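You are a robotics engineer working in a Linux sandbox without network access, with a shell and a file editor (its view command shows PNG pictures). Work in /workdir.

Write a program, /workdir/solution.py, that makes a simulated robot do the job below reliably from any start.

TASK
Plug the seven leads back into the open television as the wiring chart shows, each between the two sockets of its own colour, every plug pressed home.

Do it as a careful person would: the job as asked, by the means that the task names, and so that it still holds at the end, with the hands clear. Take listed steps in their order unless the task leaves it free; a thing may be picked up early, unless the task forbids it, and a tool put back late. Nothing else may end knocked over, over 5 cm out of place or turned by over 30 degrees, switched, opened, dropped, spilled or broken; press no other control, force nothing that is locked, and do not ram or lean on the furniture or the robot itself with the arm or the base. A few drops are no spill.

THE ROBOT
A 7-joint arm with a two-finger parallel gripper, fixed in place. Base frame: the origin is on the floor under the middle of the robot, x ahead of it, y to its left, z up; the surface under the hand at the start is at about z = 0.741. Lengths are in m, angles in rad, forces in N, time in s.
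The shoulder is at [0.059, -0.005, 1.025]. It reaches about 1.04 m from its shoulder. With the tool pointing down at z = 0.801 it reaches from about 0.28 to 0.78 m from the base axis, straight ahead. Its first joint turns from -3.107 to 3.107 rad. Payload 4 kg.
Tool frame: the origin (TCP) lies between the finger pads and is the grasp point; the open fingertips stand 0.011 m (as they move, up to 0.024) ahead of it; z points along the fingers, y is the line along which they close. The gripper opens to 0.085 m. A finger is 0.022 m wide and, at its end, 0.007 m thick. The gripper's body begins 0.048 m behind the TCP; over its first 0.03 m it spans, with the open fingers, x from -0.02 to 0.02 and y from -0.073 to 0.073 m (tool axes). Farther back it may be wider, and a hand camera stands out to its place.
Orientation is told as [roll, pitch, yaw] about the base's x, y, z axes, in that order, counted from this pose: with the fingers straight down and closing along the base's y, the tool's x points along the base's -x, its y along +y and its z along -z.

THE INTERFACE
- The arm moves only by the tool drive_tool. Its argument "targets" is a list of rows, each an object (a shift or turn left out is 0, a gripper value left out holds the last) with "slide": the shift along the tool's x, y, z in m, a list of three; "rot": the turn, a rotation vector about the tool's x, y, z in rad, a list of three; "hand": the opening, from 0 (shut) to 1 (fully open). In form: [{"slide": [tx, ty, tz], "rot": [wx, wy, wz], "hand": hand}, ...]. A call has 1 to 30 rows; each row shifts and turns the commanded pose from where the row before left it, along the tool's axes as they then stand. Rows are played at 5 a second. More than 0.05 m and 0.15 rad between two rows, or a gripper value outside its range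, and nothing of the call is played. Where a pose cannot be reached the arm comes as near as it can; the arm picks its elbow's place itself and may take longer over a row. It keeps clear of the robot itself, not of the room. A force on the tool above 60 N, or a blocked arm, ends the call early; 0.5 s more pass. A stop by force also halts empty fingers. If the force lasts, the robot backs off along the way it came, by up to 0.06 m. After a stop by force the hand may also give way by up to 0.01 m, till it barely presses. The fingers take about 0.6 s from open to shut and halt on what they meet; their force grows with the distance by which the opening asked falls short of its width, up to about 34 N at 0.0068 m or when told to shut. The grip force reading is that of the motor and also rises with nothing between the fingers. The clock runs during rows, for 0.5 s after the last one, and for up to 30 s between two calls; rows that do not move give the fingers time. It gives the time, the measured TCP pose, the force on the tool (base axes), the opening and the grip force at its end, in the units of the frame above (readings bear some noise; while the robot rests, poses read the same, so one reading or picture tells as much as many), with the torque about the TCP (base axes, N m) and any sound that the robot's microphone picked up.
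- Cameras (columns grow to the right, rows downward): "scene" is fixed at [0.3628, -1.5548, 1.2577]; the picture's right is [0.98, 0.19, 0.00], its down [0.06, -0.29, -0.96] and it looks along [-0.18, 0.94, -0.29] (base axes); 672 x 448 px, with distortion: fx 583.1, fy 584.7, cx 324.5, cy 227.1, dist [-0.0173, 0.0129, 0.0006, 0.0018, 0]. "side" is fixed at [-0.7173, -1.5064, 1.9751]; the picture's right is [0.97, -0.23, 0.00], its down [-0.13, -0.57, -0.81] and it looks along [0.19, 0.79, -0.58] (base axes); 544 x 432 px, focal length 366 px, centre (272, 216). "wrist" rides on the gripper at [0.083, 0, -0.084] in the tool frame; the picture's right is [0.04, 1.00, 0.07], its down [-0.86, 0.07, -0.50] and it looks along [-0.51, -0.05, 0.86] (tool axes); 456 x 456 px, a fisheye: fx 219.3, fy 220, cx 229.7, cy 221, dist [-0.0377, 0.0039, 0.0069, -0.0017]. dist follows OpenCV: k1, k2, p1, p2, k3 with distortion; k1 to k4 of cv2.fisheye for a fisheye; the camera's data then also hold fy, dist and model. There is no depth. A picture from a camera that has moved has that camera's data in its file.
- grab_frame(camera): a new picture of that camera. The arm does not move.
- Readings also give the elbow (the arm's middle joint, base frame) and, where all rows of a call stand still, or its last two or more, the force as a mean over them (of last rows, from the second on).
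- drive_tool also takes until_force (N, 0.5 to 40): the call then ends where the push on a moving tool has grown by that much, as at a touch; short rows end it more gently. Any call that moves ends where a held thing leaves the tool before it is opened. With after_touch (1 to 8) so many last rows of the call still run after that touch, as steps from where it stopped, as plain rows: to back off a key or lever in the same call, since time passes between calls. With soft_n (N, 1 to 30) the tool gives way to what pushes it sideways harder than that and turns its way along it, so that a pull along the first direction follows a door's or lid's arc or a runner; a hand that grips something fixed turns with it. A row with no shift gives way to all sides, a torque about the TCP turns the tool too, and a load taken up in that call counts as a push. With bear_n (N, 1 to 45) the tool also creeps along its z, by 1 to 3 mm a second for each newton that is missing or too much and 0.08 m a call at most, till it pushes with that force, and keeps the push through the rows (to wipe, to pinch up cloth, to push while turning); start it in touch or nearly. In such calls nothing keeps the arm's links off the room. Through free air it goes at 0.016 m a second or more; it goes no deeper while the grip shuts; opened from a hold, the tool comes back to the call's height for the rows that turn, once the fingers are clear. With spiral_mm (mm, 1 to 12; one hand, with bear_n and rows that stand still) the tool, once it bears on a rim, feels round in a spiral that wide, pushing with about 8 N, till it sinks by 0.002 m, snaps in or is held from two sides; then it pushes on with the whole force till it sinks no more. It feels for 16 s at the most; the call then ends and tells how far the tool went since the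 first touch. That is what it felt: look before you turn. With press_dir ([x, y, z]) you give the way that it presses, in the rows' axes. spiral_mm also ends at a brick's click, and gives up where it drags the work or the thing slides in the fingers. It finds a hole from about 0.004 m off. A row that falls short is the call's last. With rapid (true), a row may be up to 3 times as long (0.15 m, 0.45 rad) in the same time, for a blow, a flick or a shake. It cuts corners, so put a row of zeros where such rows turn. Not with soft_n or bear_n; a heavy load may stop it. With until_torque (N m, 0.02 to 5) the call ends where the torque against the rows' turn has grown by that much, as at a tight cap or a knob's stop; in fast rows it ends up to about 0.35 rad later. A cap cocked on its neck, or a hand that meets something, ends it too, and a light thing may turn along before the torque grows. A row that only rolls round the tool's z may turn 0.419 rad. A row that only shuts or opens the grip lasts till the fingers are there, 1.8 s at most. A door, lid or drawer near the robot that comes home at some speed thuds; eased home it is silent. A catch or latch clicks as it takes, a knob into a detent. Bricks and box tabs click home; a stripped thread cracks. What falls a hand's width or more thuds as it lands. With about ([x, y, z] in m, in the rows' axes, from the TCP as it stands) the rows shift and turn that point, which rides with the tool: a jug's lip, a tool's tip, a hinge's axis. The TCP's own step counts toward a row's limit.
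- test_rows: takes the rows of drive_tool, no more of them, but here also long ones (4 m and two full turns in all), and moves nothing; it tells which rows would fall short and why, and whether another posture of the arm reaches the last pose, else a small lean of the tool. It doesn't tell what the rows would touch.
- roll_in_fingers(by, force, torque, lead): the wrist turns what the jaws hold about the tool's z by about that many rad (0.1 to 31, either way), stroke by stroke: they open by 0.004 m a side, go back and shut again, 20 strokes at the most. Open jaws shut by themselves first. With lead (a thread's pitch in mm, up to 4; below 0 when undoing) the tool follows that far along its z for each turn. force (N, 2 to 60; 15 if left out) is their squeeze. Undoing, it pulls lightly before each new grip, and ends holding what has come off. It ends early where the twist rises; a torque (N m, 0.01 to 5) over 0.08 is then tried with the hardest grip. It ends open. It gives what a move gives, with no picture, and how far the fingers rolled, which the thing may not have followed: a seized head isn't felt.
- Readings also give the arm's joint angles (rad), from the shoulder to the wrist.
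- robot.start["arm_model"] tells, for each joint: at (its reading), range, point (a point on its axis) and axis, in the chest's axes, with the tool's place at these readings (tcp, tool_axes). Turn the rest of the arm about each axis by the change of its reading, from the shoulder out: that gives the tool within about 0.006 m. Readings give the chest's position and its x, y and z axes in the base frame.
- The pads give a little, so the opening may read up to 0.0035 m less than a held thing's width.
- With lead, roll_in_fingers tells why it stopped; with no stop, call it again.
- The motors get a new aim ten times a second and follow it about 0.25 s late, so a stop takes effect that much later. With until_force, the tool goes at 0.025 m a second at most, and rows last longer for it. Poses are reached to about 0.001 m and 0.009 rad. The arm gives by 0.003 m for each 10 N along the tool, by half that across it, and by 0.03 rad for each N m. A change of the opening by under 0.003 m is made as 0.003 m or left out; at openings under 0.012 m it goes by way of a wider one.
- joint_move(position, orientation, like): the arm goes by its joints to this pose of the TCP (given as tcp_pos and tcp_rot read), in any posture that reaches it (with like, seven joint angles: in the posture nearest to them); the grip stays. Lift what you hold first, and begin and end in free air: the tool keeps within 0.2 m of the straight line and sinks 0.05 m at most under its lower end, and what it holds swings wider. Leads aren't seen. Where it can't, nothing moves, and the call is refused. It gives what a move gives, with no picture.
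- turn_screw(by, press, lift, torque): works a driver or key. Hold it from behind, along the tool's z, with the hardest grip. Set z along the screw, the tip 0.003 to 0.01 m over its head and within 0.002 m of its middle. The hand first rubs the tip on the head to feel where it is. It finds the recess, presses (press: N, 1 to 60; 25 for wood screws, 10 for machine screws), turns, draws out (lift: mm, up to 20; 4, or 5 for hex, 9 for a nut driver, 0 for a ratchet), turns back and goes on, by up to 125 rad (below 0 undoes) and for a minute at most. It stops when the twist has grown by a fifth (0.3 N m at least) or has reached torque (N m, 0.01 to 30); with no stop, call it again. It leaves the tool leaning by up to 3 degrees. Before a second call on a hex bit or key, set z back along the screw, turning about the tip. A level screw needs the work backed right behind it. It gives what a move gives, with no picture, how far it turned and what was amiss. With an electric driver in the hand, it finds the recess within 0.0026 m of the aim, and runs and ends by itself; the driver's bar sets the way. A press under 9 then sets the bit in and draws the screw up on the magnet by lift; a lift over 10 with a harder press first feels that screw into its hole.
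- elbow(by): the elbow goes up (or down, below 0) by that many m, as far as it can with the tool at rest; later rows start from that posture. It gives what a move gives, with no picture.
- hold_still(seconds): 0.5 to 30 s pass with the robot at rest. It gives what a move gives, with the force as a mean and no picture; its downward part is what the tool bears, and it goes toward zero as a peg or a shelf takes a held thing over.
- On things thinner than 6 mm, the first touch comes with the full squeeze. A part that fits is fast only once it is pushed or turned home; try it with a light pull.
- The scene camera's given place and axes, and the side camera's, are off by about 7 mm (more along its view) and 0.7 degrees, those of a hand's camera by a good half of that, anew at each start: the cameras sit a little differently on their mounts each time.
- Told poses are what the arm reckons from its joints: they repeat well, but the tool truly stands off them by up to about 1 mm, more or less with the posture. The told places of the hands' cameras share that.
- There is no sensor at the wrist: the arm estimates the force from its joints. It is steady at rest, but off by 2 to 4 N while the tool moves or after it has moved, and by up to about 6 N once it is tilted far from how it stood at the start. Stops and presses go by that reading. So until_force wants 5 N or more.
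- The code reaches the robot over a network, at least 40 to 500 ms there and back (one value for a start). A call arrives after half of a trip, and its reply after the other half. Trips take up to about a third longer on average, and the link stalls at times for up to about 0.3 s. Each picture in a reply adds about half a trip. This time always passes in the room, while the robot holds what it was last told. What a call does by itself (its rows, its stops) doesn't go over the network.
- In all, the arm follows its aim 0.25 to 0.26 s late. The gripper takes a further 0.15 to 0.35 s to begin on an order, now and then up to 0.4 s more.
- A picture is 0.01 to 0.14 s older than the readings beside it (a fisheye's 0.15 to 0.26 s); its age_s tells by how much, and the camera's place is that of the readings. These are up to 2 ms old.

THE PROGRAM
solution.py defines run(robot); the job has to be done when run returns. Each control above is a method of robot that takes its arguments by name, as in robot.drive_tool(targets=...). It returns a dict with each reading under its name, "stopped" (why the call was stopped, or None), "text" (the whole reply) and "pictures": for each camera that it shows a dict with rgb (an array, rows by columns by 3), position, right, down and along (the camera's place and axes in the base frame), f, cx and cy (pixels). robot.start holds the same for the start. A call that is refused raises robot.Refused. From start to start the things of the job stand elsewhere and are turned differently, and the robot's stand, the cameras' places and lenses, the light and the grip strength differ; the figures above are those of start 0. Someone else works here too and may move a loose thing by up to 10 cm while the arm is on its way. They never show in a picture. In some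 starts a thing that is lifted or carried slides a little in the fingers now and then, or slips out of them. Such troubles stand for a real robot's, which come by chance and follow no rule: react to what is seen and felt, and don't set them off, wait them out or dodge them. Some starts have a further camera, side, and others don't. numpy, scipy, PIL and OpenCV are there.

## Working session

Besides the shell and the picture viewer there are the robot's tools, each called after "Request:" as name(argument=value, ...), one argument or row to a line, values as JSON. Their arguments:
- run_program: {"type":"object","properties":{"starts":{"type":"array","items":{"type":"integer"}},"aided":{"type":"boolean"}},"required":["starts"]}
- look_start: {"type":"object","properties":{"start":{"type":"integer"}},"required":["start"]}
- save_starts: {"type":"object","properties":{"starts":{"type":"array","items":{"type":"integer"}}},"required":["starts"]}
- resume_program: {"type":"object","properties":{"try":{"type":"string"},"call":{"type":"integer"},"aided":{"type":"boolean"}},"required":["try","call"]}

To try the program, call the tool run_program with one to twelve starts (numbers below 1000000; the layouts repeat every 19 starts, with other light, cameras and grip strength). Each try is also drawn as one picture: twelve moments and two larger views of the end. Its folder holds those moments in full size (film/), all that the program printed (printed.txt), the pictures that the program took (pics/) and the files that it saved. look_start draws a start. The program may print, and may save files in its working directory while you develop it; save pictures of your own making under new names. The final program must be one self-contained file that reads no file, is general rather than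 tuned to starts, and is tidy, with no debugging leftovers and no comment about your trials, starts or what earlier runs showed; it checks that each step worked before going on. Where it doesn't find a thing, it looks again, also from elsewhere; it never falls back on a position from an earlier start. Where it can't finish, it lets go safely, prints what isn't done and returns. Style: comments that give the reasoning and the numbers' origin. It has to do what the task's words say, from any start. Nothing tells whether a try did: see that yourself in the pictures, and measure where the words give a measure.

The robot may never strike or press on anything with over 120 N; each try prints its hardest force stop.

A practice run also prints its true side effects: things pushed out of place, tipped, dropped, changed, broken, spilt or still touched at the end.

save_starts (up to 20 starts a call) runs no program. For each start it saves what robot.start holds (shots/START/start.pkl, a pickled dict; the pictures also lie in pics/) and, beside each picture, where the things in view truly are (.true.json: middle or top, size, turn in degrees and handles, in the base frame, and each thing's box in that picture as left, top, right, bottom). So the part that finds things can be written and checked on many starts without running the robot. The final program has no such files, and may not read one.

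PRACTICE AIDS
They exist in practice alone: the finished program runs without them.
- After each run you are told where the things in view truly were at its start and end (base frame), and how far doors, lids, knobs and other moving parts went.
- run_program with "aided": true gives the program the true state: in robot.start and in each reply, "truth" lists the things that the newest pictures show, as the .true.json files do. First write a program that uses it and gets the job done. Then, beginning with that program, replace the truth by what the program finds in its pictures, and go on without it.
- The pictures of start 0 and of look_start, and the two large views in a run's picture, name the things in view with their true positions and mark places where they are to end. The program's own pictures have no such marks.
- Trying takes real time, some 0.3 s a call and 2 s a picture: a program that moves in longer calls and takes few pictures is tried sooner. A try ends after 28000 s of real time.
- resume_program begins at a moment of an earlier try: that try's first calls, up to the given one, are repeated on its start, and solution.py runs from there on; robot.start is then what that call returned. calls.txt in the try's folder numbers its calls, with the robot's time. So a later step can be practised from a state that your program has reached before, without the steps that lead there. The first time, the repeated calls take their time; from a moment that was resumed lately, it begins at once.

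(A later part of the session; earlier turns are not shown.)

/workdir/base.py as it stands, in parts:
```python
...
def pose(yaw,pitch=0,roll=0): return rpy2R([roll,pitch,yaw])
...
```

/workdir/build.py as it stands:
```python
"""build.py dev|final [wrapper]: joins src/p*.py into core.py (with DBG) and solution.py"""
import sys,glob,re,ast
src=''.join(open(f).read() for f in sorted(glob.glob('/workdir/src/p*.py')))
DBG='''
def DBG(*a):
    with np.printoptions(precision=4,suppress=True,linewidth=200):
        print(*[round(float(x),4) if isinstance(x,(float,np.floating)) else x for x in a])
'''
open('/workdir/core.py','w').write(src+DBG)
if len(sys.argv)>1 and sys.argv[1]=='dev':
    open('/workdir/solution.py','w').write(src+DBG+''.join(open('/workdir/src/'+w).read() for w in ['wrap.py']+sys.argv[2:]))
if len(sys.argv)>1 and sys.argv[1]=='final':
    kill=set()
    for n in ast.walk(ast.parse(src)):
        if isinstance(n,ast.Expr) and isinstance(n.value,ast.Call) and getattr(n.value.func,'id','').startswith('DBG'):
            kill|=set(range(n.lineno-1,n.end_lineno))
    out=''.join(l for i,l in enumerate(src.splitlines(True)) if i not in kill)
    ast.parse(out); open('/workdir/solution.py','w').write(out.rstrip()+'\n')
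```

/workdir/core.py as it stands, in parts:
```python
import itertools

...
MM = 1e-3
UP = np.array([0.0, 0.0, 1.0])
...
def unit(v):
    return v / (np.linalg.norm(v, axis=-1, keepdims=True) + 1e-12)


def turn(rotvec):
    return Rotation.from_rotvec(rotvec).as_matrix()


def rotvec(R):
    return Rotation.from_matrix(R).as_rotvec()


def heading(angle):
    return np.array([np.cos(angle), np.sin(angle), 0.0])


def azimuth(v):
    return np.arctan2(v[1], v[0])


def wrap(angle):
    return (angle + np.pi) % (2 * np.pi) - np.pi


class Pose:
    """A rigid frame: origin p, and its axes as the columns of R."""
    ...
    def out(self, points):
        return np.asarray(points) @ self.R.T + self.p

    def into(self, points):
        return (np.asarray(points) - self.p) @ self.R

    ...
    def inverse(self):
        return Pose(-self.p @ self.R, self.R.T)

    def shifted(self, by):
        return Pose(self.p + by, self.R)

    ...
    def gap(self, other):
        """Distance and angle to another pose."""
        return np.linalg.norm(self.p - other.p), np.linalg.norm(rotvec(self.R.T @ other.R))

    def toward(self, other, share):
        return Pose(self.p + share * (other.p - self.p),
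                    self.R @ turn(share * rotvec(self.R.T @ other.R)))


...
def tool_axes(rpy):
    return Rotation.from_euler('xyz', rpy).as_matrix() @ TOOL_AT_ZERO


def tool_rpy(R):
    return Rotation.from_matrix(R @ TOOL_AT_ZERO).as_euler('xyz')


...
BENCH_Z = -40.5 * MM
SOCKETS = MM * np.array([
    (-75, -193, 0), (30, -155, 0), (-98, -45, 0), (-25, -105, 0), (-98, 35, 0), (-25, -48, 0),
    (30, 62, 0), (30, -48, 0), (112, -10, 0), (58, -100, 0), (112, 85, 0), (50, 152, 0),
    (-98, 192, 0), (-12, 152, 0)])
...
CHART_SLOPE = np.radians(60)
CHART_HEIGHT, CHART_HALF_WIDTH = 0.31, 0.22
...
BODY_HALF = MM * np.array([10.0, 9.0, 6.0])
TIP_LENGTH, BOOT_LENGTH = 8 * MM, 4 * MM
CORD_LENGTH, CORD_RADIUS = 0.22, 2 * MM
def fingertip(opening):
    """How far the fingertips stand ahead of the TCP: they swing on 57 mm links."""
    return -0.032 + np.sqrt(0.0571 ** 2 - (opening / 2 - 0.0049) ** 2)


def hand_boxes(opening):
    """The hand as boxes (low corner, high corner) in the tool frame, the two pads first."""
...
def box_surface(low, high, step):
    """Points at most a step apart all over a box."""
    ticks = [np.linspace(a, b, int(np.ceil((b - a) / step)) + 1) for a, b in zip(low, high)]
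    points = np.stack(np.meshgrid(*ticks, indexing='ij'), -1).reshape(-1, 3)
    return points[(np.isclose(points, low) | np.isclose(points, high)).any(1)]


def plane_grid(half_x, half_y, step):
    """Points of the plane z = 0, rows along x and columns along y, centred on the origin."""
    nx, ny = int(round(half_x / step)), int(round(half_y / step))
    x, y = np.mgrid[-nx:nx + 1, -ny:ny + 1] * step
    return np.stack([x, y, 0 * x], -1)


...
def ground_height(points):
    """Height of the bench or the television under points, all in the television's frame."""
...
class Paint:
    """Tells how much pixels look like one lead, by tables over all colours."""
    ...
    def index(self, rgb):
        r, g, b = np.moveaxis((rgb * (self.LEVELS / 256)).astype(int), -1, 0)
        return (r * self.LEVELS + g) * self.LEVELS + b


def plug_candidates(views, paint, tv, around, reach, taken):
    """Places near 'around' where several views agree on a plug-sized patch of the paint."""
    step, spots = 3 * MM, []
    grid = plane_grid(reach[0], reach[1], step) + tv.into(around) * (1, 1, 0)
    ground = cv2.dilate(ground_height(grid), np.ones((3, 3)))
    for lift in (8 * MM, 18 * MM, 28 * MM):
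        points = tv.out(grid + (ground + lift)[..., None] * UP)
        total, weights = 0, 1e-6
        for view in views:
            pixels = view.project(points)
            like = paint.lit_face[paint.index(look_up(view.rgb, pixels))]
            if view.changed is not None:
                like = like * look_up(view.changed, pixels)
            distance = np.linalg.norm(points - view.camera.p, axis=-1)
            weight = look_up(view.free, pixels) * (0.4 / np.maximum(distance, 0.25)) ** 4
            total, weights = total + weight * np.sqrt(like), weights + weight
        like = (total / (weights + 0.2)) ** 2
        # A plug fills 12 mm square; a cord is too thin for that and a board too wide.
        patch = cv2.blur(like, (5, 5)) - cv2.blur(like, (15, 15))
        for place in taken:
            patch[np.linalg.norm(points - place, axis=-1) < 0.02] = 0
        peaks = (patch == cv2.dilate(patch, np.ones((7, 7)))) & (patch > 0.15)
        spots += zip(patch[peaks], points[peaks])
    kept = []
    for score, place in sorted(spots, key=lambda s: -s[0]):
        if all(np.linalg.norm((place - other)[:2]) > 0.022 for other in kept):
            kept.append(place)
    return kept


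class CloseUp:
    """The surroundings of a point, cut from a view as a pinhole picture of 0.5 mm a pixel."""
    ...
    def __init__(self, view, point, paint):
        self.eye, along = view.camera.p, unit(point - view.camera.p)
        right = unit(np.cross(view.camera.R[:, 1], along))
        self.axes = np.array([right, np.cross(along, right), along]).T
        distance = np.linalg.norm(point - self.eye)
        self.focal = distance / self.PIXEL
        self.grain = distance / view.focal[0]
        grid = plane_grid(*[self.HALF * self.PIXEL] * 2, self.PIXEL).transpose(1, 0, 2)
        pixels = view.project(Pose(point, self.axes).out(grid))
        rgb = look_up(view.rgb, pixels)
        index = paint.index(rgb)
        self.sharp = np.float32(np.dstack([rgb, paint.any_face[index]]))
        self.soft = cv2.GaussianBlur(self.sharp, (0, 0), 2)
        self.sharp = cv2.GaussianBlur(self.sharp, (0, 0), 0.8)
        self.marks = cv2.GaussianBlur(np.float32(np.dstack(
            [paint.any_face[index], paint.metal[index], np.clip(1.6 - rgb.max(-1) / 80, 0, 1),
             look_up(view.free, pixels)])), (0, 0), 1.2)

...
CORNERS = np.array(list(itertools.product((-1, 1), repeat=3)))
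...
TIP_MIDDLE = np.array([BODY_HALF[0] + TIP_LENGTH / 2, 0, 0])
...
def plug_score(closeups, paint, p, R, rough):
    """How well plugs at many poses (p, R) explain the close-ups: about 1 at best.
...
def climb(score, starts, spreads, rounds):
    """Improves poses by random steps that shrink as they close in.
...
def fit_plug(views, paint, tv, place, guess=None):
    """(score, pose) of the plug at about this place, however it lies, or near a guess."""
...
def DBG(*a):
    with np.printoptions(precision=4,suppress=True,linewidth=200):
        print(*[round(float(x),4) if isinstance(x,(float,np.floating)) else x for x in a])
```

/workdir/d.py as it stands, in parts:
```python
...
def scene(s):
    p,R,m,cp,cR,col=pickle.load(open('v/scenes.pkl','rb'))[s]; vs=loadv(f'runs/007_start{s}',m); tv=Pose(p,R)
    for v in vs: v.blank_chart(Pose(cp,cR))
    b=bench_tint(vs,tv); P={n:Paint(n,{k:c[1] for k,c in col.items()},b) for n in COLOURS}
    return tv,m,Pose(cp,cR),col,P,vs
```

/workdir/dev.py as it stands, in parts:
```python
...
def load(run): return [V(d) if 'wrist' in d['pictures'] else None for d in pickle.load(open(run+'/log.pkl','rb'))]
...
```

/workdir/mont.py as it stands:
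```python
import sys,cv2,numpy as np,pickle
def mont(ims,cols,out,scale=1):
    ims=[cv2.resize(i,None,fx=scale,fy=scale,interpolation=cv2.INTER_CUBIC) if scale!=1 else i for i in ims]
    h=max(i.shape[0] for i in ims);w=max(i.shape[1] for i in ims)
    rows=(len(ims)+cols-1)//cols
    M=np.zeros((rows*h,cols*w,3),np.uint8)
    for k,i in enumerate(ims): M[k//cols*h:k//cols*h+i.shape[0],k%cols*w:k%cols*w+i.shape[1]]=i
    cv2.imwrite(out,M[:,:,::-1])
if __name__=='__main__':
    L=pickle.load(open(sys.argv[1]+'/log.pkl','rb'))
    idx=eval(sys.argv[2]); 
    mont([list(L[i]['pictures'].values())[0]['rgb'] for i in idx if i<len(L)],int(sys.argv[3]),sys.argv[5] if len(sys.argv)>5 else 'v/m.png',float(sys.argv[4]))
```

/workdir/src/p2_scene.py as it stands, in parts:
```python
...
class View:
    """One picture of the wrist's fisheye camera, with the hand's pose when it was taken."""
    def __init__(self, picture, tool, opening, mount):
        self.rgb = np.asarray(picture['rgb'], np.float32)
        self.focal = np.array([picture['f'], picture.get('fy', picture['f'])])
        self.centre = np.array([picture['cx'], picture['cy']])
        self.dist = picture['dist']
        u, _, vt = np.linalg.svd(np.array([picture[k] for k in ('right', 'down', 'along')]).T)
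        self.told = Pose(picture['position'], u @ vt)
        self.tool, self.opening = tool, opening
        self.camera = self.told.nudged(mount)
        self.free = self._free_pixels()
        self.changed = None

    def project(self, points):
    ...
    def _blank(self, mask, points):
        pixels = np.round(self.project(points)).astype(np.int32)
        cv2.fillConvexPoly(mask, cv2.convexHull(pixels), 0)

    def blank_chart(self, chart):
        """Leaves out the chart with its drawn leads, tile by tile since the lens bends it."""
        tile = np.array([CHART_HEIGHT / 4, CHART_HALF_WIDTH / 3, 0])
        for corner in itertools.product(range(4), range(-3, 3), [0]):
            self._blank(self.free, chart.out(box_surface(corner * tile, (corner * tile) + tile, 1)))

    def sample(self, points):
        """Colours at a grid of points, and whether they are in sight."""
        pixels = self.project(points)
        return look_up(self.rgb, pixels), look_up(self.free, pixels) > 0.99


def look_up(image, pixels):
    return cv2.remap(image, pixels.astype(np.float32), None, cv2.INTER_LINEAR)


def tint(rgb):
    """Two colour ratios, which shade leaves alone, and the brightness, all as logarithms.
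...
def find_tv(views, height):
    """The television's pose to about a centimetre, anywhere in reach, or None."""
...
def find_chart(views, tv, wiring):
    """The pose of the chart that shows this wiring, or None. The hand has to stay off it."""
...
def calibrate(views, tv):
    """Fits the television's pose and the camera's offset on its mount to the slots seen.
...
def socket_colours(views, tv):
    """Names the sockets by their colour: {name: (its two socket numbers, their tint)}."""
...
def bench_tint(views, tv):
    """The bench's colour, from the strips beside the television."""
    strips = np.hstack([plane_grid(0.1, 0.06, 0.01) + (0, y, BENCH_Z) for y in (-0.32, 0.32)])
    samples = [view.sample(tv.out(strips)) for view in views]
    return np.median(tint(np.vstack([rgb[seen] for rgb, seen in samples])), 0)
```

View /workdir/v/m.png

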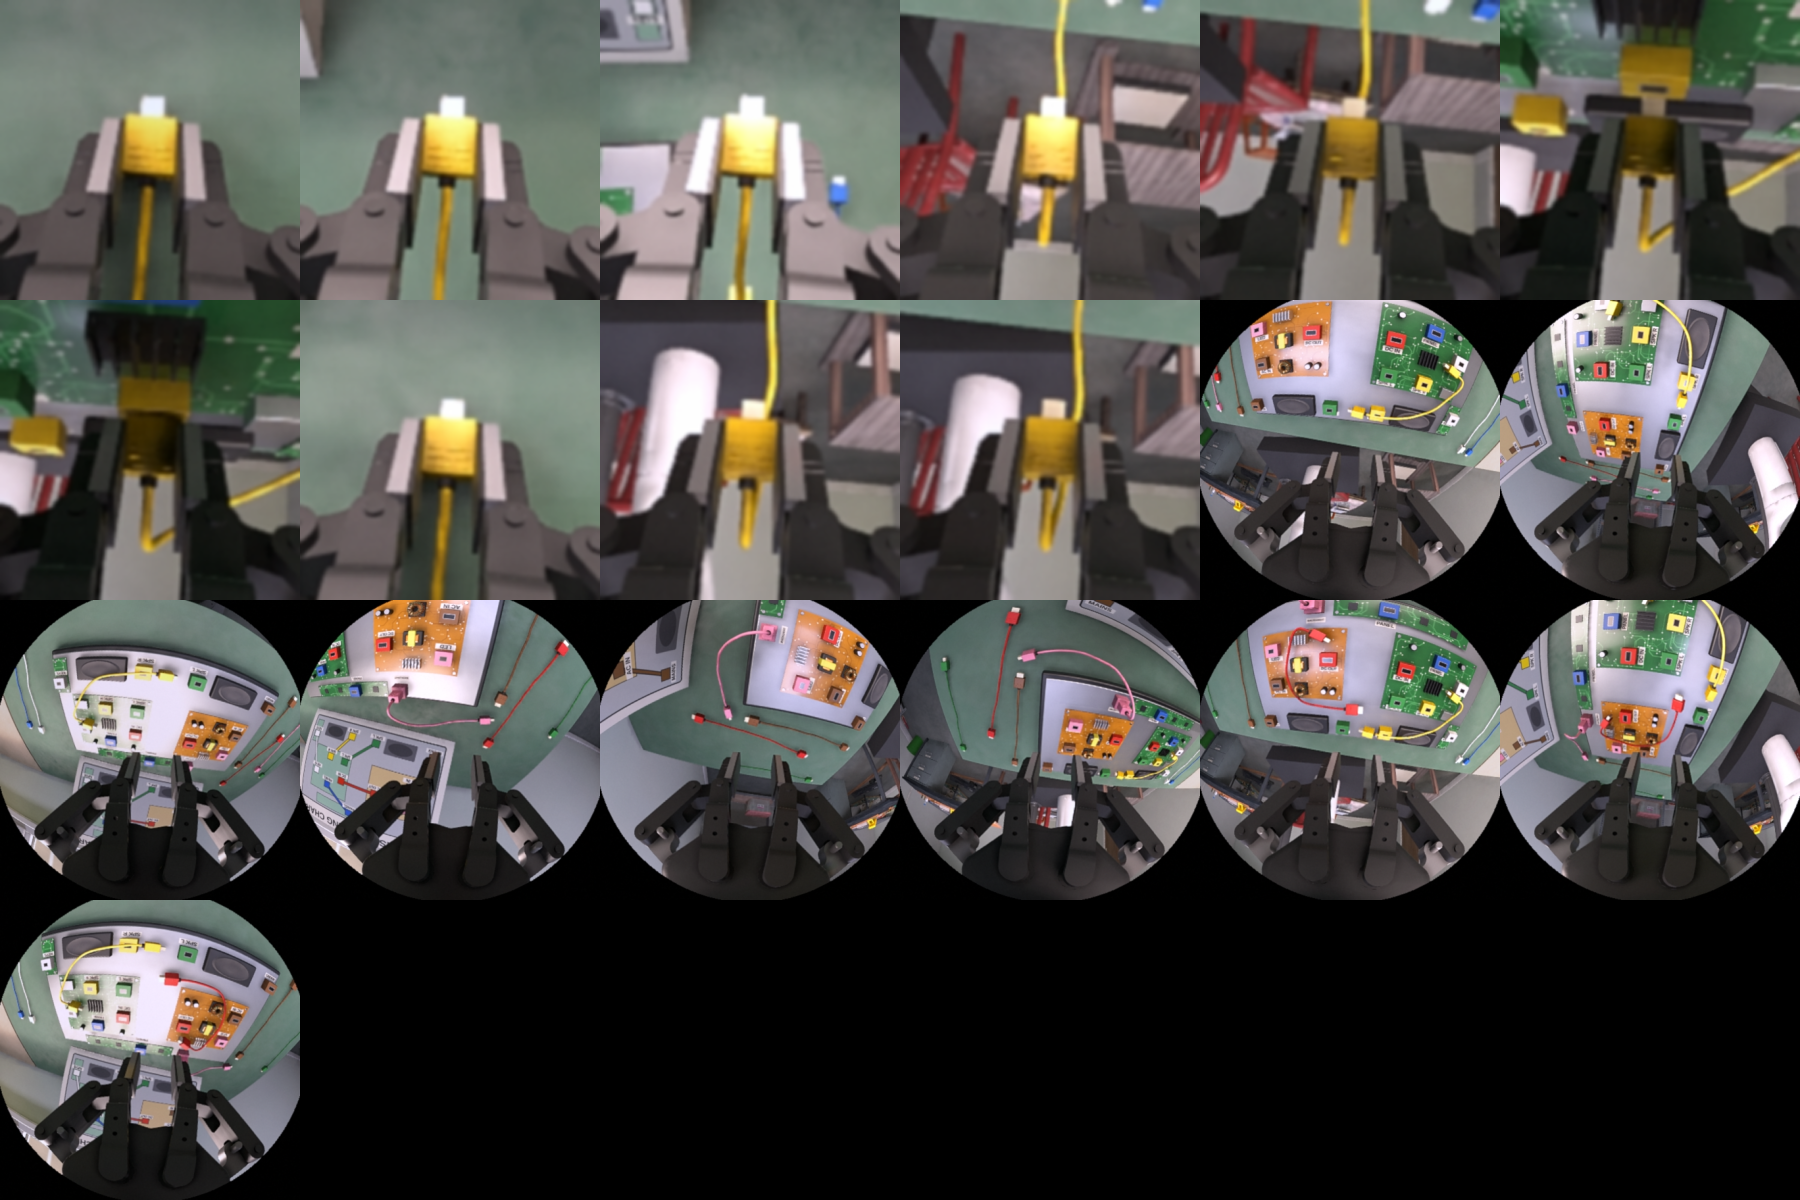

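```bash
cd /workdir && cat > src/p4_arm.py <<'EOF'
# ---------------------------------------------------------------------------
# The arm
# ---------------------------------------------------------------------------

class Kinematics:
    """The told arm model, worked for many postures at once."""

    def __init__(self, start):
        model = start['arm_model']
        chest = Pose(start['chest position'], np.array(start['chest axes']).T)
        self.at = np.array(model['at'])
        self.low, self.high = np.array(model['range']).T
        self.points = chest.out(model['point'])
        self.axes = unit(np.array(model['axis']) @ chest.R.T)
        self.tool = Pose(start['tcp_pos'], tool_axes(start['tcp_rot']))
        self.skew = np.cross(np.eye(3), self.axes[:, None])

    def forward(self, q):
        """Tool place and axes, and a point on each joint's axis with its direction."""
        angle = (q - self.at)[..., None, None]
        spins = np.eye(3) + np.sin(angle) * self.skew + (1 - np.cos(angle)) * (self.skew @ self.skew)
        R, point = np.tile(np.eye(3), (len(q), 1, 1)), np.tile(self.points[0], (len(q), 1))
        points, axes = [], []
        for j, link in enumerate(np.diff(np.vstack([self.points, self.tool.p]), axis=0)):
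            points.append(point)
            axes.append(R @ self.axes[j])
            R = R @ spins[:, j]
            point = point + R @ link
        return point, R @ self.tool.R, np.stack(points, 1), np.stack(axes, 1)

    def step(self, q, pose):
        """One least-motion step toward a pose; also how far off it was before (m)."""
        p, R, points, axes = self.forward(q)
        lever = 0.3         # the hand's length, to weigh turns against shifts
        error = np.hstack([pose.p - p, lever * rotvec(pose.R @ R.transpose(0, 2, 1))])
        J = np.concatenate([np.cross(axes, p[:, None] - points), lever * axes], -1)
        dq = (J @ np.linalg.solve(J.transpose(0, 2, 1) @ J + 1e-5 * np.eye(6), error[..., None]))
        dq = dq[..., 0] / np.maximum(np.abs(dq).max(1) / 0.5, 1)
        return q + dq, np.linalg.norm(error, axis=1)


EOF
python3 build.py; cat > t8.py <<'EOF'
from d import *
import re,glob
D=[]
for r in sorted(glob.glob('runs/00[3-7]*')):
    s=r.split('start')[1]; K=Kinematics(pickle.load(open(f'shots/{s}/start.pkl','rb'))); prev=None
    for l in open(r+'/printed.txt'):
        m=re.match(r'(go|jm) .*?(\[(?:-?[\d.]+, ){6}-?[\d.]+\])',l)
        if not m: continue
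        q=np.array(eval(m[2]))
        if m[1]=='go' and prev is not None and abs(q-prev).max()>0.15: D.append((r,K,prev,q))
        prev=q
def fk(K,q): p,R,_,_=K.forward(q[None]); return Pose(p[0],R[0])
E=[]
for r,K,q0,q1 in D:
    a,b=fk(K,q0),fk(K,q1); q=q0[None]; d,w=a.gap(b); n=int(max(d/0.02,w/0.07))+1
    for i in range(n+2): q,e=K.step(q,a.toward(b,min(1,(i+1)/n))); q=np.clip(q,K.low,K.high)
    E.append(abs(q[0]-q1).max())
    if E[-1]>0.2: print(r[5:],q0.round(2),q1.round(2),q[0].round(2))
print(len(E),np.percentile(E,[25,50,75,90]))
EOF
python3 t8.py | tail -25
```

```text
003_start0 [-0.09  1.26  0.35  0.59 -0.13  2.05 -2.83] [ 0.42  0.29  0.64  2.15 -0.38  0.58 -2.67] [ 0.17  0.26  0.33  2.15 -0.2   0.55 -2.85]
003_start0 [-0.74  0.16 -0.3   2.24 -0.14  0.47  0.53] [-1.29  0.23 -0.92  2.53 -0.54  0.01  0.93] [-1.28  0.23 -0.91  2.53 -0.84  0.01  1.23]
003_start1 [-0.68  0.8  -1.    1.09  0.58  1.85  2.96] [-0.77  1.29 -1.31  0.88  1.16  1.86  3.06] [-0.72  1.17 -0.97  0.88  0.88  1.72  3.05]
003_start1 [-0.68  1.15 -1.42  1.68  0.93  1.57  2.24] [-0.34  1.28 -0.67  0.68  0.6   2.05  3.06] [-0.4   1.38 -1.13  0.65  0.96  2.04  2.92]
003_start1 [-1.4   0.78 -1.26  1.9   0.88  0.93  2.92] [-1.13  1.54 -2.07  1.84  1.5   2.05  3.06] [-1.27  1.03 -1.5   1.84  1.16  1.37  3.05]
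003_start2 [ 0.46  0.72  0.74  1.72 -0.43  1.21 -2.7 ] [-0.06  1.27  0.45  0.59 -0.2   2.05 -2.79] [-0.01  1.29  0.67  0.6  -0.36  2.04 -2.72]
003_start2 [-0.06  1.27  0.45  0.59 -0.2   2.05 -2.79] [ 0.47  0.3   0.7   2.15 -0.41  0.6  -2.62] [ 0.28  0.27  0.46  2.15 -0.28  0.57 -2.77]
003_start2 [-0.7   0.16 -0.25  2.24 -0.17  0.47  0.55] [-1.27  0.22 -0.9   2.53 -0.65  0.01  1.03] [-1.26  0.22 -0.89  2.53 -0.92  0.01  1.3 ]
004_start0 [-1.73  0.39 -0.72  1.8  -0.78  0.59  1.47] [-0.66  0.84  0.13  0.58  0.17  2.05  0.69] [-0.75  0.85 -0.16  0.58  0.37  2.04  0.6 ]
005_start0 [ 0.04  0.55 -0.26  1.45  0.15  1.16 -0.56] [ 1.53  1.2   1.15  2.11  0.55 -0.22 -1.85] [ 1.56  1.26  1.21  2.11  0.78 -0.27 -2.11]
005_start0 [ 1.52  1.38  1.11  2.09  0.46 -0.3  -1.92] [ 1.56  0.27  0.55  2.09 -2.   -0.84  1.06] [ 2.06  0.51  1.34  2.1   0.71  0.5  -1.67]
005_start0 [ 1.56  0.27  0.55  2.09 -2.   -0.84  1.06] [ 0.19  0.4  -0.2   1.44 -3.06 -1.3   2.74] [ 0.49  0.39  0.24  1.44 -3.05 -1.32  2.89]
005_start0 [ 0.19  0.4  -0.2   1.44 -3.06 -1.3   2.74] [ 0.01  0.38 -0.31  1.49 -3.02 -1.29  1.24] [ 0.16  0.36 -0.09  1.49 -3.05 -1.28  1.32]
006_start0 [ 1.25  1.22  0.85  2.33 -0.21 -0.62 -1.09] [ 1.16  0.08  0.14  2.33 -1.83 -0.93  0.92] [ 2.24  0.69  1.87  2.35 -0.08  0.25 -0.75]
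006_start0 [ 1.16  0.08  0.14  2.33 -1.83 -0.93  0.92] [ 2.39 -0.94  1.62  1.66 -2.7  -1.82  2.13] [ 0.22  0.44  0.27  1.61 -3.05 -1.71  3.05]
006_start0 [ 1.85 -0.55  1.7   2.5  -2.66 -0.57  1.04] [ 1.87 -0.35  1.89  2.53 -3.06 -0.48  1.41] [ 1.81 -0.51  1.7   2.53 -2.71 -0.52  0.97]
215 [0.0061 0.0122 0.0287 0.1059]
```

```bash
cd /workdir && cat >> src/p4_arm.py <<'EOF'
EOF
python3 - <<'EOF'
s=open('/workdir/src/p4_arm.py').read().rstrip()+'\n'
s=s.replace('''class Kinematics:''','''class Setback(Exception):
    """A step did not work out."""


def in_steps(path, shift, angle):
    """The poses after the first along a path, at most a shift and an angle apart."""
    steps = []
    for a, b in zip(path, path[1:]):
        distance, turned = a.gap(b)
        n = int(np.ceil(max(distance / shift, turned / angle, 1e-6)))
        steps += [a.toward(b, (i + 1) / n) for i in range(n)]
    return steps


def as_rows(poses):
    steps = [a.inverse() * b for a, b in zip(poses, poses[1:])]
    return [{'slide': step.p.tolist(), 'rot': rotvec(step.R).tolist()} for step in steps]


class Kinematics:''')
s+='''
    def postures(self, pose):
        """A spread of postures that reach a pose."""
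        q = np.random.default_rng(0).uniform(self.low, self.high, (60, 7)) * 0.8
        q[:, 0], q[:, 1] = azimuth(pose.p) + 0.5 * q[:, 0], 0.6 * np.abs(q[:, 1])
        for _ in range(25):
            q, off = self.step(q, pose)
            q = np.clip(q, self.low + 0.05, self.high - 0.05)
        return q[off < MM]

    def margins(self, q, path, room):
        """For each starting posture, the least room (rad) that is left along a path.

        The arm follows rows by least joint motion, so where it ends up can be foreseen, except
        close to a straight wrist. Below 0 the path fails. 1 cm off an obstacle counts 0.1 rad.
        """
        margin = np.full(len(q), 0.5)
        for pose in in_steps(path, 0.03, 0.1):
            if not (margin > 0).any():
                break
            before, (q, _) = q, self.step(q, pose)
            points = self.forward(q)[2]
            margin = np.min([margin, (q - self.low).min(1), (self.high - q).min(1),
                             0.5 - np.abs(q - before).max(1), 0.1 + 0.5 * np.abs(q[:, 5]),
                             q[:, 3] - 0.25, 10 * room.arm_clearance(points, pose)], 0)
        return margin


class Arm:
    """Moves the robot and keeps its last readings."""

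    def __init__(self, robot):
        self.robot, self.state = robot, robot.start
        self.kinematics = Kinematics(robot.start)
        self.mount = np.zeros(6)

    @property
    def pose(self):
        return Pose(self.state['tcp_pos'], tool_axes(self.state['tcp_rot']))

    @property
    def joints(self):
        return np.array(self.state['joint angles'])

    @property
    def opening(self):
        return self.state['grip_width']

    @property
    def force(self):
        return np.array(self.state['ft_force'])

    def drive(self, rows, **options):
        """Plays rows; False if something stopped them."""
        self.state = self.robot.drive_tool(targets=rows, **options)
        return not self.state['stopped']

    def follow(self, path, pace=1.0, guard=None):
        """Goes through poses in straight lines; False if stopped, as by 'guard' newtons more."""
        steps = in_steps([self.pose] + path, 0.045 * pace, 0.14 * pace)
        rows = as_rows([self.pose] + steps)
        options = {'until_force': guard} if guard else {}
        if not all(self.drive(rows[i:i + 30], **options) for i in range(0, len(rows), 30)):
            return False
        # A row out of reach falls short without a word.
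        distance, angle = self.pose.gap(path[-1])
        return distance < 0.015 and angle < 0.06

    def settle(self, pose):
        """Takes out the millimetre that a move leaves over."""
        for _ in range(2):
            if self.pose.gap(pose)[0] > 0.4 * MM:
                self.follow([pose])

    def grip(self, opening):
        self.drive([{'hand': min(opening / 0.085, 1.0)}, {}])

    def look(self):
        # A fisheye picture is up to 0.26 s old, so the hand has to stand that long first.
        self.drive([{}])
        picture = self.robot.grab_frame(camera='wrist')['pictures']['wrist']
        return View(picture, self.pose, self.opening, self.mount)

    def margin_from_here(self, path, room):
        return self.kinematics.margins(self.joints[None], [self.pose] + path, room)[0]

    def best_posture(self, path, room):
        """(margin, posture) for starting a path from above; a near posture is preferred."""
        above = room.above(path[0])
        q = self.kinematics.postures(above)
        if not len(q):
            return -1.0, None
        margins = self.kinematics.margins(q, [above] + path, room)
        best = np.argmax(np.minimum(margins, 0.35) * (1 - 0.08 * np.abs(q - self.joints).max(1)))
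        return margins[best], q[best]

    def get_ready(self, path, room):
        """Takes the empty hand to a path's start, in a posture that can follow all of it."""
        way = room.way(self.pose, path[0])
        margin = self.margin_from_here(way + path, room) if room.passable([self.pose] + way) else -1
        if margin < 0.15:
            better, posture = self.best_posture(path, room)
            DBG('   posture', margin, better, posture)
            if better > max(margin + 0.05, 0):
                above = room.above(path[0])
                self.rise(room)
                try:
                    self.state = self.robot.joint_move(
                        position=above.p.tolist(), orientation=tool_rpy(above.R).tolist(),
                        like=posture.tolist())
                except self.robot.Refused as refusal:
                    DBG('   refused', refusal)
                way = room.way(self.pose, path[0])
                margin = self.margin_from_here(way + path, room)
        return margin > 0 and room.passable([self.pose] + way) and self.follow(way)

    def rise(self, room):
        """Goes straight up to travelling height, or as far as the joints allow."""
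        for share in (1, 0.7, 0.4):
            up = self.pose.toward(room.above(self.pose), share)
            if self.margin_from_here([up], room) > 0:
                return self.pose.gap(up)[0] < 0.01 or self.follow([up])
        return False


'''
open('/workdir/src/p4_arm.py','w').write(s)

s=open('/workdir/src/p3_plugs.py').read()
s=s.replace('''def plug_candidates(''','''def unlike(rgb, background):
    """0 where a colour is that of its background, toward 1 where it stands out."""
    squares = (((tint(rgb) - tint(background)) * np.float32([1, 1, 0.35])) ** 2).sum(-1)
    return squares ** 2 / (squares ** 2 + 0.075 ** 4)


def plug_candidates(''')
s=s.replace('''            like = paint.lit_face[paint.index(look_up(view.rgb, pixels))]
            if view.changed is not None:
                like = like * look_up(view.changed, pixels)
''','''            like = paint.lit_face[paint.index(look_up(view.rgb, pixels))]
            like *= look_up(view.striking, pixels)
''')
s=s.replace('''        patch = cv2.blur(like, (5, 5)) - cv2.blur(like, (15, 15))
''','''        patch = cv2.blur(like, (5, 5))
        patch -= 0.7 * cv2.dilate(patch, cv2.circle(np.zeros((19, 19), np.uint8), (9, 9), 9, 1))
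''')
s=s.replace("(patch > 0.15)","(patch > 0.1)")
s=s.replace('''        self.sharp = np.float32(np.dstack([rgb, paint.any_face[index]]))
''','''        free = look_up(view.free, pixels)
        painted = paint.any_face[index]
        if free.max() > 0.5:
            painted *= unlike(rgb, np.median(rgb[free > 0.5], 0))
        self.sharp = np.float32(np.dstack([rgb, painted]))
''')
s=s.replace('''            [paint.any_face[index], paint.metal[index], np.clip(1.6 - rgb.max(-1) / 80, 0, 1),
             look_up(view.free, pixels)])), (0, 0), 1.2)''','''            [painted, paint.metal[index], np.clip(1.6 - rgb.max(-1) / 80, 0, 1), free])), (0, 0), 1.2)''')
s=s.rstrip()+'''


def fit_held(view, paint, expected, closing):
    """(score, pose in the tool frame) of the plug between the pads, near where it is expected.

    The pads leave it free only to slide and pivot between them; 'closing' is the plug's axis
    along which they close. The camera sees little of its depth, so a change has to earn itself.
    """
    guess = view.tool * expected
    closeups = [CloseUp(view, guess.p, paint)]
    closeups[0].marks[..., 3] = 1
    free = np.array([1, 1, 1, 0, 0, 0.0])
    free[[closing, 3 + closing]] = 0.2, 1

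    def score(p, R, rough=False):
        depth = guess.into(p)[:, 3 - closing] / MM
        pivot = np.degrees(R[:, :, 0] @ guess.R[:, 3 - closing])
        return plug_score(closeups, paint, p, R, rough) - 0.004 * depth ** 2 - 0.0004 * pivot ** 2

    rough = climb(lambda p, R: score(p, R, True), [guess], free * ([2.5 * MM] * 3 + [0.1] * 3), 6)
    value, pose = climb(score, [guess, rough[0][1]], free * ([0.7 * MM] * 3 + [0.05] * 3), 12)[0]
    return value, view.tool.inverse() * pose


'''
open('/workdir/src/p3_plugs.py','w').write(s)

s=open('/workdir/src/p2_scene.py').read()
s=s.replace("        self.changed = None\n","        self.striking = unlike(self.rgb, cv2.medianBlur(np.uint8(self.rgb), 61))\n")
s=s.replace('''            self._blank(self.free, chart.out(box_surface(corner * tile, (corner * tile) + tile, 1)))
''','''            face = chart.out(box_surface(corner * tile, corner * tile + tile, 1))
            self._blank(self.free, np.vstack([face, face * (1, 1, 0) + chart.p * UP]))
''').replace("Leaves out the chart with its drawn leads,","Leaves out the chart and its stand,")
s+='''def tv_shift(before, tv_before, now, tv):
    """How the television has moved, in its own frame, between two like views; or None."""
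    grid = plane_grid(0.25, 0.33, MM) + (0, 0, -0.011)
    on_tv = np.uint8((np.abs(grid[..., :2]) < (0.13, 0.21)).all(-1))
    sift, features = cv2.SIFT_create(), []
    for view, frame, mask in ((before, tv_before, on_tv), (now, tv, 1)):
        rgb, seen = view.sample(frame.out(grid))
        features.append(sift.detectAndCompute(np.uint8(rgb.mean(-1)), np.uint8(seen * mask)))
    (old, old_marks), (new, new_marks) = features
    if min(len(old), len(new)) < 10:
        return None
    pairs = np.float32([(old[a.queryIdx].pt, new[a.trainIdx].pt)
                        for a, b in cv2.BFMatcher().knnMatch(old_marks, new_marks, 2)
                        if a.distance < 0.7 * b.distance])
    if len(pairs) < 10:
        return None
    places = np.float32(pairs[..., ::-1] + grid[0, 0, :2] / MM)
    move, agree = cv2.estimateAffinePartial2D(places[:, 0].copy(), places[:, 1].copy(),
                                              ransacReprojThreshold=1.5)
    if move is None or agree.sum() < 10:
        return None
    return Pose((*(move[:, 2] * MM), 0), turn(np.arctan2(move[1, 0], move[0, 0]) * UP))


'''
open('/workdir/src/p2_scene.py','w').write(s)
EOF
cat > src/p5_plan.py <<'EOF'
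# ---------------------------------------------------------------------------
# Planning
# ---------------------------------------------------------------------------

# A finished lead arches about 0.11 m over its sockets (a 0.22 m cord across 0.1 m).
ARCH_HEIGHT = 0.11
TRAVEL_HEIGHT = 0.17
# Under a plug held tip down, the cord loops out behind the hand and the free tip hangs here.
HANG_BACK, HANG_DOWN = 0.057, 0.183
# With one plug seated, the springy cord lays the other's tip about this far from the socket.
DRAPE_REACH = 0.215
# The tip waits this far over a slot before it is pressed in.
HOVER = 5 * MM
# The open pads stand this much farther apart than the plug is wide.
SLACK = 0.016


class Room:
    """What the hand and arm have to keep off: bench, television, chart, plugs and cords."""

    CELL, HALF = 2 * MM, np.array([0.5, 0.8])

    def __init__(self, tv, chart):
        self.tv, self.chart = tv, chart
        self.bare = np.float32(ground_height(plane_grid(*self.HALF, self.CELL)))
        self.hull = np.vstack([box_surface(*box, 0.03) for box in hand_boxes(0.04)])
        self.furnish([], [], [])

    def furnish(self, seated, loose, finished):
        """Sets the sockets that hold plugs, the loose plugs, and the socket pairs now joined."""
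        heights = self.bare.copy()
        plugs = [self.tv.inverse() * plug for plug in loose]
        # A seated plug stands 20 mm high; its boot and the stiff end of the cord add 10.
        plugs += [Pose(SOCKETS[k] + 0.02 * UP, turn((0, np.pi / 2, 0))) for k in seated]
        for plug in plugs:
            corners = plug.out(CORNERS * BODY_HALF)
            outline = cv2.convexHull(np.round(self._cells(corners)).astype(np.int32))
            cv2.fillConvexPoly(heights, outline, float(corners[:, 2].max()))
        self.heights = cv2.dilate(np.maximum(heights, self.bare), np.ones((3, 3)))
        share = np.linspace(0, np.pi, 13)[:, None]
        self.arches = np.vstack([np.zeros((0, 3))] + [
            self.tv.out(SOCKETS[a] + (SOCKETS[b] - SOCKETS[a]) * (1 - np.cos(share)) / 2
                        + UP * (0.03 + (ARCH_HEIGHT - 0.03) * np.sin(share))) for a, b in finished])

    def _cells(self, local):
        return ((local[..., :2] + self.HALF) / self.CELL)[..., ::-1]

    def air_under(self, points):
        local = self.tv.into(points)
        j, i = np.moveaxis(np.round(self._cells(local)).astype(int), -1, 0)
        return local[..., 2] - self.heights[np.clip(i, 0, self.heights.shape[0] - 1),
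                                            np.clip(j, 0, self.heights.shape[1] - 1)]

    def off_chart(self, points):
        """Distance to the wedge that the chart and its stand make, or to the wall behind it."""
        local = self.chart.into(points)
        behind = (points - self.chart.p) @ unit(self.chart.R[:, 0] * (1, 1, 0)) - 0.2
        wedge = np.max([local[..., 2], np.abs(local[..., 1]) - CHART_HALF_WIDTH,
                        local[..., 0] - CHART_HEIGHT, behind], 0)
        return np.minimum(wedge, 0.42 - self.tv.into(points)[..., 0])

    def arm_clearance(self, joints, tool):
        """For each posture, how far the links from elbow to hand (5 cm radius) keep off things."""
        elbow, wrist, flange = joints[:, 3], joints[:, 5], tool.out((0, 0, -0.2))
        points = np.stack([elbow + s * (wrist - elbow) for s in (0, 0.25, 0.5, 0.75, 1)]
                          + [(wrist + flange) / 2], 1)
        return np.minimum(self.air_under(points), self.off_chart(points)).min(1) - 0.06

    def hand_clearance(self, tool, opening):
        """How far the pads, and the rest of the hand, keep off things."""
        pads, rest = (tool.out(points) for points in hand_points(round(opening, 3)))
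        return (self.air_under(pads).min(),
                min(self.air_under(rest).min(), self.off_chart(tool.out(self.hull)).min() - 0.008))

    def passable(self, path):
        """Whether the hand stays off the chart all along a path."""
        points = np.array([pose.out(self.hull) for pose in in_steps(path, 0.03, 0.2)])
        return self.off_chart(points).min() > 0.01

    def brushing(self, path):
        """The share of an arch by which the hand presses into finished leads along a path."""
        boxes = hand_boxes(0.03) + np.array([-0.008, 0.008])[:, None]
        touched = np.zeros(len(self.arches), bool)
        for pose in in_steps(path, 0.02, 0.2):
            local = pose.into(self.arches)[:, None]
            touched |= ((local > boxes[:, 0]) & (local < boxes[:, 1])).all(-1).any(-1)
        return touched.sum() / 13

    def off_arches(self, a, b):
        """Seen from above, how far the line from a to b passes from the finished leads."""
        line = a + np.linspace(0, 1, 30)[:, None, None] * (b - a)
        return np.linalg.norm((line - self.arches)[..., :2], axis=-1).min(initial=1.0)

    def above(self, pose):
        lowest = self.tv.into(pose.out(self.hull))[:, 2].min()
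        return pose.shifted(max(TRAVEL_HEIGHT - lowest, 0) * UP)

    def way(self, a, b):
        """From a to b: straight where that is well clear of everything, else over the top."""
        points = np.array([pose.out(self.hull) for pose in in_steps([a, b], 0.03, 0.2)])
        distance, angle = a.gap(b)
        if distance < 0.2 and angle < 0.8 and self.air_under(points).min() > 0.02 \
                and not self.brushing([a, b]):
            return [b]
        return [self.above(a), self.above(b), b]


@functools.lru_cache(maxsize=None)
def hand_points(opening):
    boxes = hand_boxes(opening)
    return (np.vstack([box_surface(*box, 0.004) for box in boxes[:2]]),
            np.vstack([box_surface(*box, 0.01) for box in boxes[2:]]))


class Grasp:
    """The hand's pose for taking a plug, and how the plug then lies in the hand."""

    def __init__(self, tool, plug, closing, slant, cost):
        self.tool, self.plug, self.closing, self.slant, self.cost = tool, plug, closing, slant, cost
        self.width = 2 * BODY_HALF[closing]
        self.held = squared_up(tool.inverse() * plug, closing)


def squared_up(held, closing):
    """A plug's pose in the tool frame once the pads have centred it and turned it flat."""
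    across = held.R[:, closing] * np.sign(held.R[1, closing])
    axis = np.cross(across, (0, 1, 0))
    return Pose(held.p * (1, 0, 1), turn(unit(axis) * np.arccos(min(across[1], 1))) @ held.R)


def grasps(plug, room):
    """The ways to take a plug from behind, one for each pair of its faces, the best first.

    The hand slants against the plug's axis: enough to keep its back off the ground now, and
    as little as may be, since it leans by as much, camera downward, over the socket.
    """
    along, found = plug.R[:, 0], []
    level = unit(UP - along[2] * along)
    for closing, side in itertools.product((1, 2), (1, -1)):
        face = side * plug.R[:, 3 - closing]
        roll = np.arctan2(np.cross(face, level) @ along, face @ level)
        if abs(roll) > np.radians(60) and along[2] > -0.8:
            continue
        width, options = 2 * BODY_HALF[closing], []
        # The closing pads turn a plug flat from some way off, so the hand need not roll fully.
        for slant, share, rise in itertools.product(range(15, 50, 3), (0, 0.35, 0.7, 1), range(1, 9)):
            skew = np.degrees(abs(share * roll))
            cost = (slant / 30) ** 3 + (skew / 14) ** 2 + (rise / 5) ** 3
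            if skew < 40:
                options.append((cost, np.radians(slant), share * roll, rise * MM))
        for cost, slant, skew, rise in sorted(options):
            up = turn(skew * along) @ face
            z = np.cos(slant) * along - np.sin(slant) * up
            x = np.sin(slant) * along + np.cos(slant) * up
            # The leading corner of a pad (11 mm from its middle) stays 2 mm short of the
            # body's front, which comes to rest on the socket.
            end = plug.p + (BODY_HALF[0] - 0.002 - 0.011 * np.sin(slant)) * along + rise * up
            tool = Pose(end - fingertip(width) * z, np.array([x, np.cross(z, x), z]).T)
            pads, rest = room.hand_clearance(tool, width + SLACK)
            if pads > 0.5 * MM and rest > 0.007 and room.hand_clearance(tool, width)[0] > 0.5 * MM:
                found.append(Grasp(tool, plug, closing, slant, cost))
                break
    return sorted(found, key=lambda grasp: grasp.cost)


def seat(tv, socket, flip):
    """A plug's pose when it is home; it fits either way round."""
    R = turn(flip * np.pi * UP) @ turn((0, np.pi / 2, 0))
    return tv * Pose(SOCKETS[socket] + BODY_HALF[0] * UP, R)


def hand_yaw(R):
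    return azimuth(R[:, 1])


def hand_pitched(R, elevation):
    """The hand with level pads and the same yaw, pointing down by an angle, camera ahead."""
    y = unit(R[:, 1] * (1, 1, 0))
    z = np.cos(elevation) * np.cross(UP, y) - np.sin(elevation) * UP
    return np.array([np.cross(y, z), y, z]).T


def yaw_turns(R1, R2):
    """The turns about the vertical from one hand to another: the short way and the long."""
    short = wrap(hand_yaw(R2) - hand_yaw(R1))
    return [short] + ([short - np.copysign(2 * np.pi, short)] if abs(short) > 2 else [])


def drapes(sockets, room):
    """(cost, first socket, landing place): where the free plug can come to lie, best first.

    A plug laid out along its slot's direction lies square on its side, as the cord is then
    not twisted. It needs even ground, and the second socket should lie on that side too.
    """
    tv, found = room.tv, []
    patch = plane_grid(0.03, 0.03, 0.005).reshape(-1, 3) + (DRAPE_REACH - 0.015, 0, 0)
    for (first, second), side, veer in itertools.product(
            (sockets, sockets[::-1]), (1, -1), np.radians(range(-30, 31, 6))):
        way = Pose(SOCKETS[first], turn((side * np.pi / 2 + veer) * UP))
        local = way.out(patch)
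        air = room.air_under(tv.out(local))
        landing = tv.out(way.out((DRAPE_REACH, 0, -np.median(air[patch[:, 0] >= DRAPE_REACH]))))
        swing = abs(wrap(azimuth(SOCKETS[second] - SOCKETS[first]) - azimuth(way.R[:, 0])))
        cost = (veer / 0.25) ** 2 + 0.5 * swing + 2.0 * (air.max() < 0.03)
        cost += 6 * np.mean(air < air.max() - 0.005) + 1.0 * (np.ptp(air) > 0.005)
        # The bench may end 2 cm in front of the television.
        cost += 150 * max(-0.125 - local[:, 0].min(), 0)
        cost += 100 * max(0.05 - room.off_chart(tv.out(local)).min(), 0)
        cost += 100 * max(0.04 - room.off_arches(tv.out(SOCKETS[first]), landing), 0)
        found.append((cost, first, landing))
    return sorted(found, key=lambda drape: drape[0])


def first_route(start, held, home, room, trail, landing, yaw_turn, elevation):
    """The hand's way with a lead's first plug: (lift, swing over, lay the lead down and hover)."""
    tv, end = room.tv, home * held.inverse()

    def holding(place, R):
        return Pose(place - R @ held.p, R)

    def at_height(place, height):
        return place + (height - tv.into(place)[2]) * UP

    # Rising toward the lead's other end peels it off the bench instead of dragging it about.
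    plug, R = (start * held).p, hand_pitched(start.R, elevation)
    top = at_height(plug + 0.45 * (trail - plug), HANG_DOWN + 0.03)
    lift = [start.shifted(0.02 * UP), holding(top, R)]
    lean = unit(-end.R[:, 2] * (1, 1, 0))
    touch = landing + HANG_BACK * lean + HANG_DOWN * UP
    height = HANG_DOWN + 0.03 + ARCH_HEIGHT * (room.off_arches(top, landing) < 0.07)
    swing = [holding(at_height(top + s * (touch - top), height), turn(s * yaw_turn * UP) @ R)
             for s in (0, 0.33, 0.67, 1)]
    swing.append(holding(touch + 0.015 * UP, end.R))
    # An arc about the landing place keeps the cord stretched, so the free plug tips over along it.
    over = home.p + (TIP_LENGTH + 0.025) * UP
    a, b = touch - landing, over - landing
    lay = [holding(landing + unit(a + s * (b - a)) * np.interp(s, (0, 1), np.linalg.norm([a, b], axis=1)),
                   end.R) for s in np.linspace(0, 1, 5)]
    return lift, swing, lay


def second_route(start, held, home, room, anchor, yaw_turn, orbit):
    """The hand's way with the second plug, on its cord round the first, which is at 'anchor'."""
    end = home * held.inverse()
    plug, over = (start * held).p - anchor, home.p + (TIP_LENGTH + 0.025) * UP - anchor
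    radii = [np.linalg.norm(plug[:2]), np.linalg.norm(over[:2])]
    upright = Pose(start.p, turn(-yaw_turn * UP) @ end.R)
    route = []
    for s in np.linspace(0.125, 1, 8):
        radius = np.interp(s, (0, 0.3, 0.6, 0.9), (radii[0], 0.12, 0.11 - 0.015 * abs(orbit), radii[1]))
        height = np.interp(s, (0, 0.25, 0.875, 1), (plug[2] + 0.025, 0.075, 0.075, over[2]))
        progress = np.interp(s, (0.15, 0.875), (0, 1))
        R = turn(progress * yaw_turn * UP) @ start.toward(upright, min(s / 0.875, 1)).R
        place = anchor + radius * heading(azimuth(plug) + progress * orbit) + height * UP
        route.append(Pose(place - R @ held.p, R))
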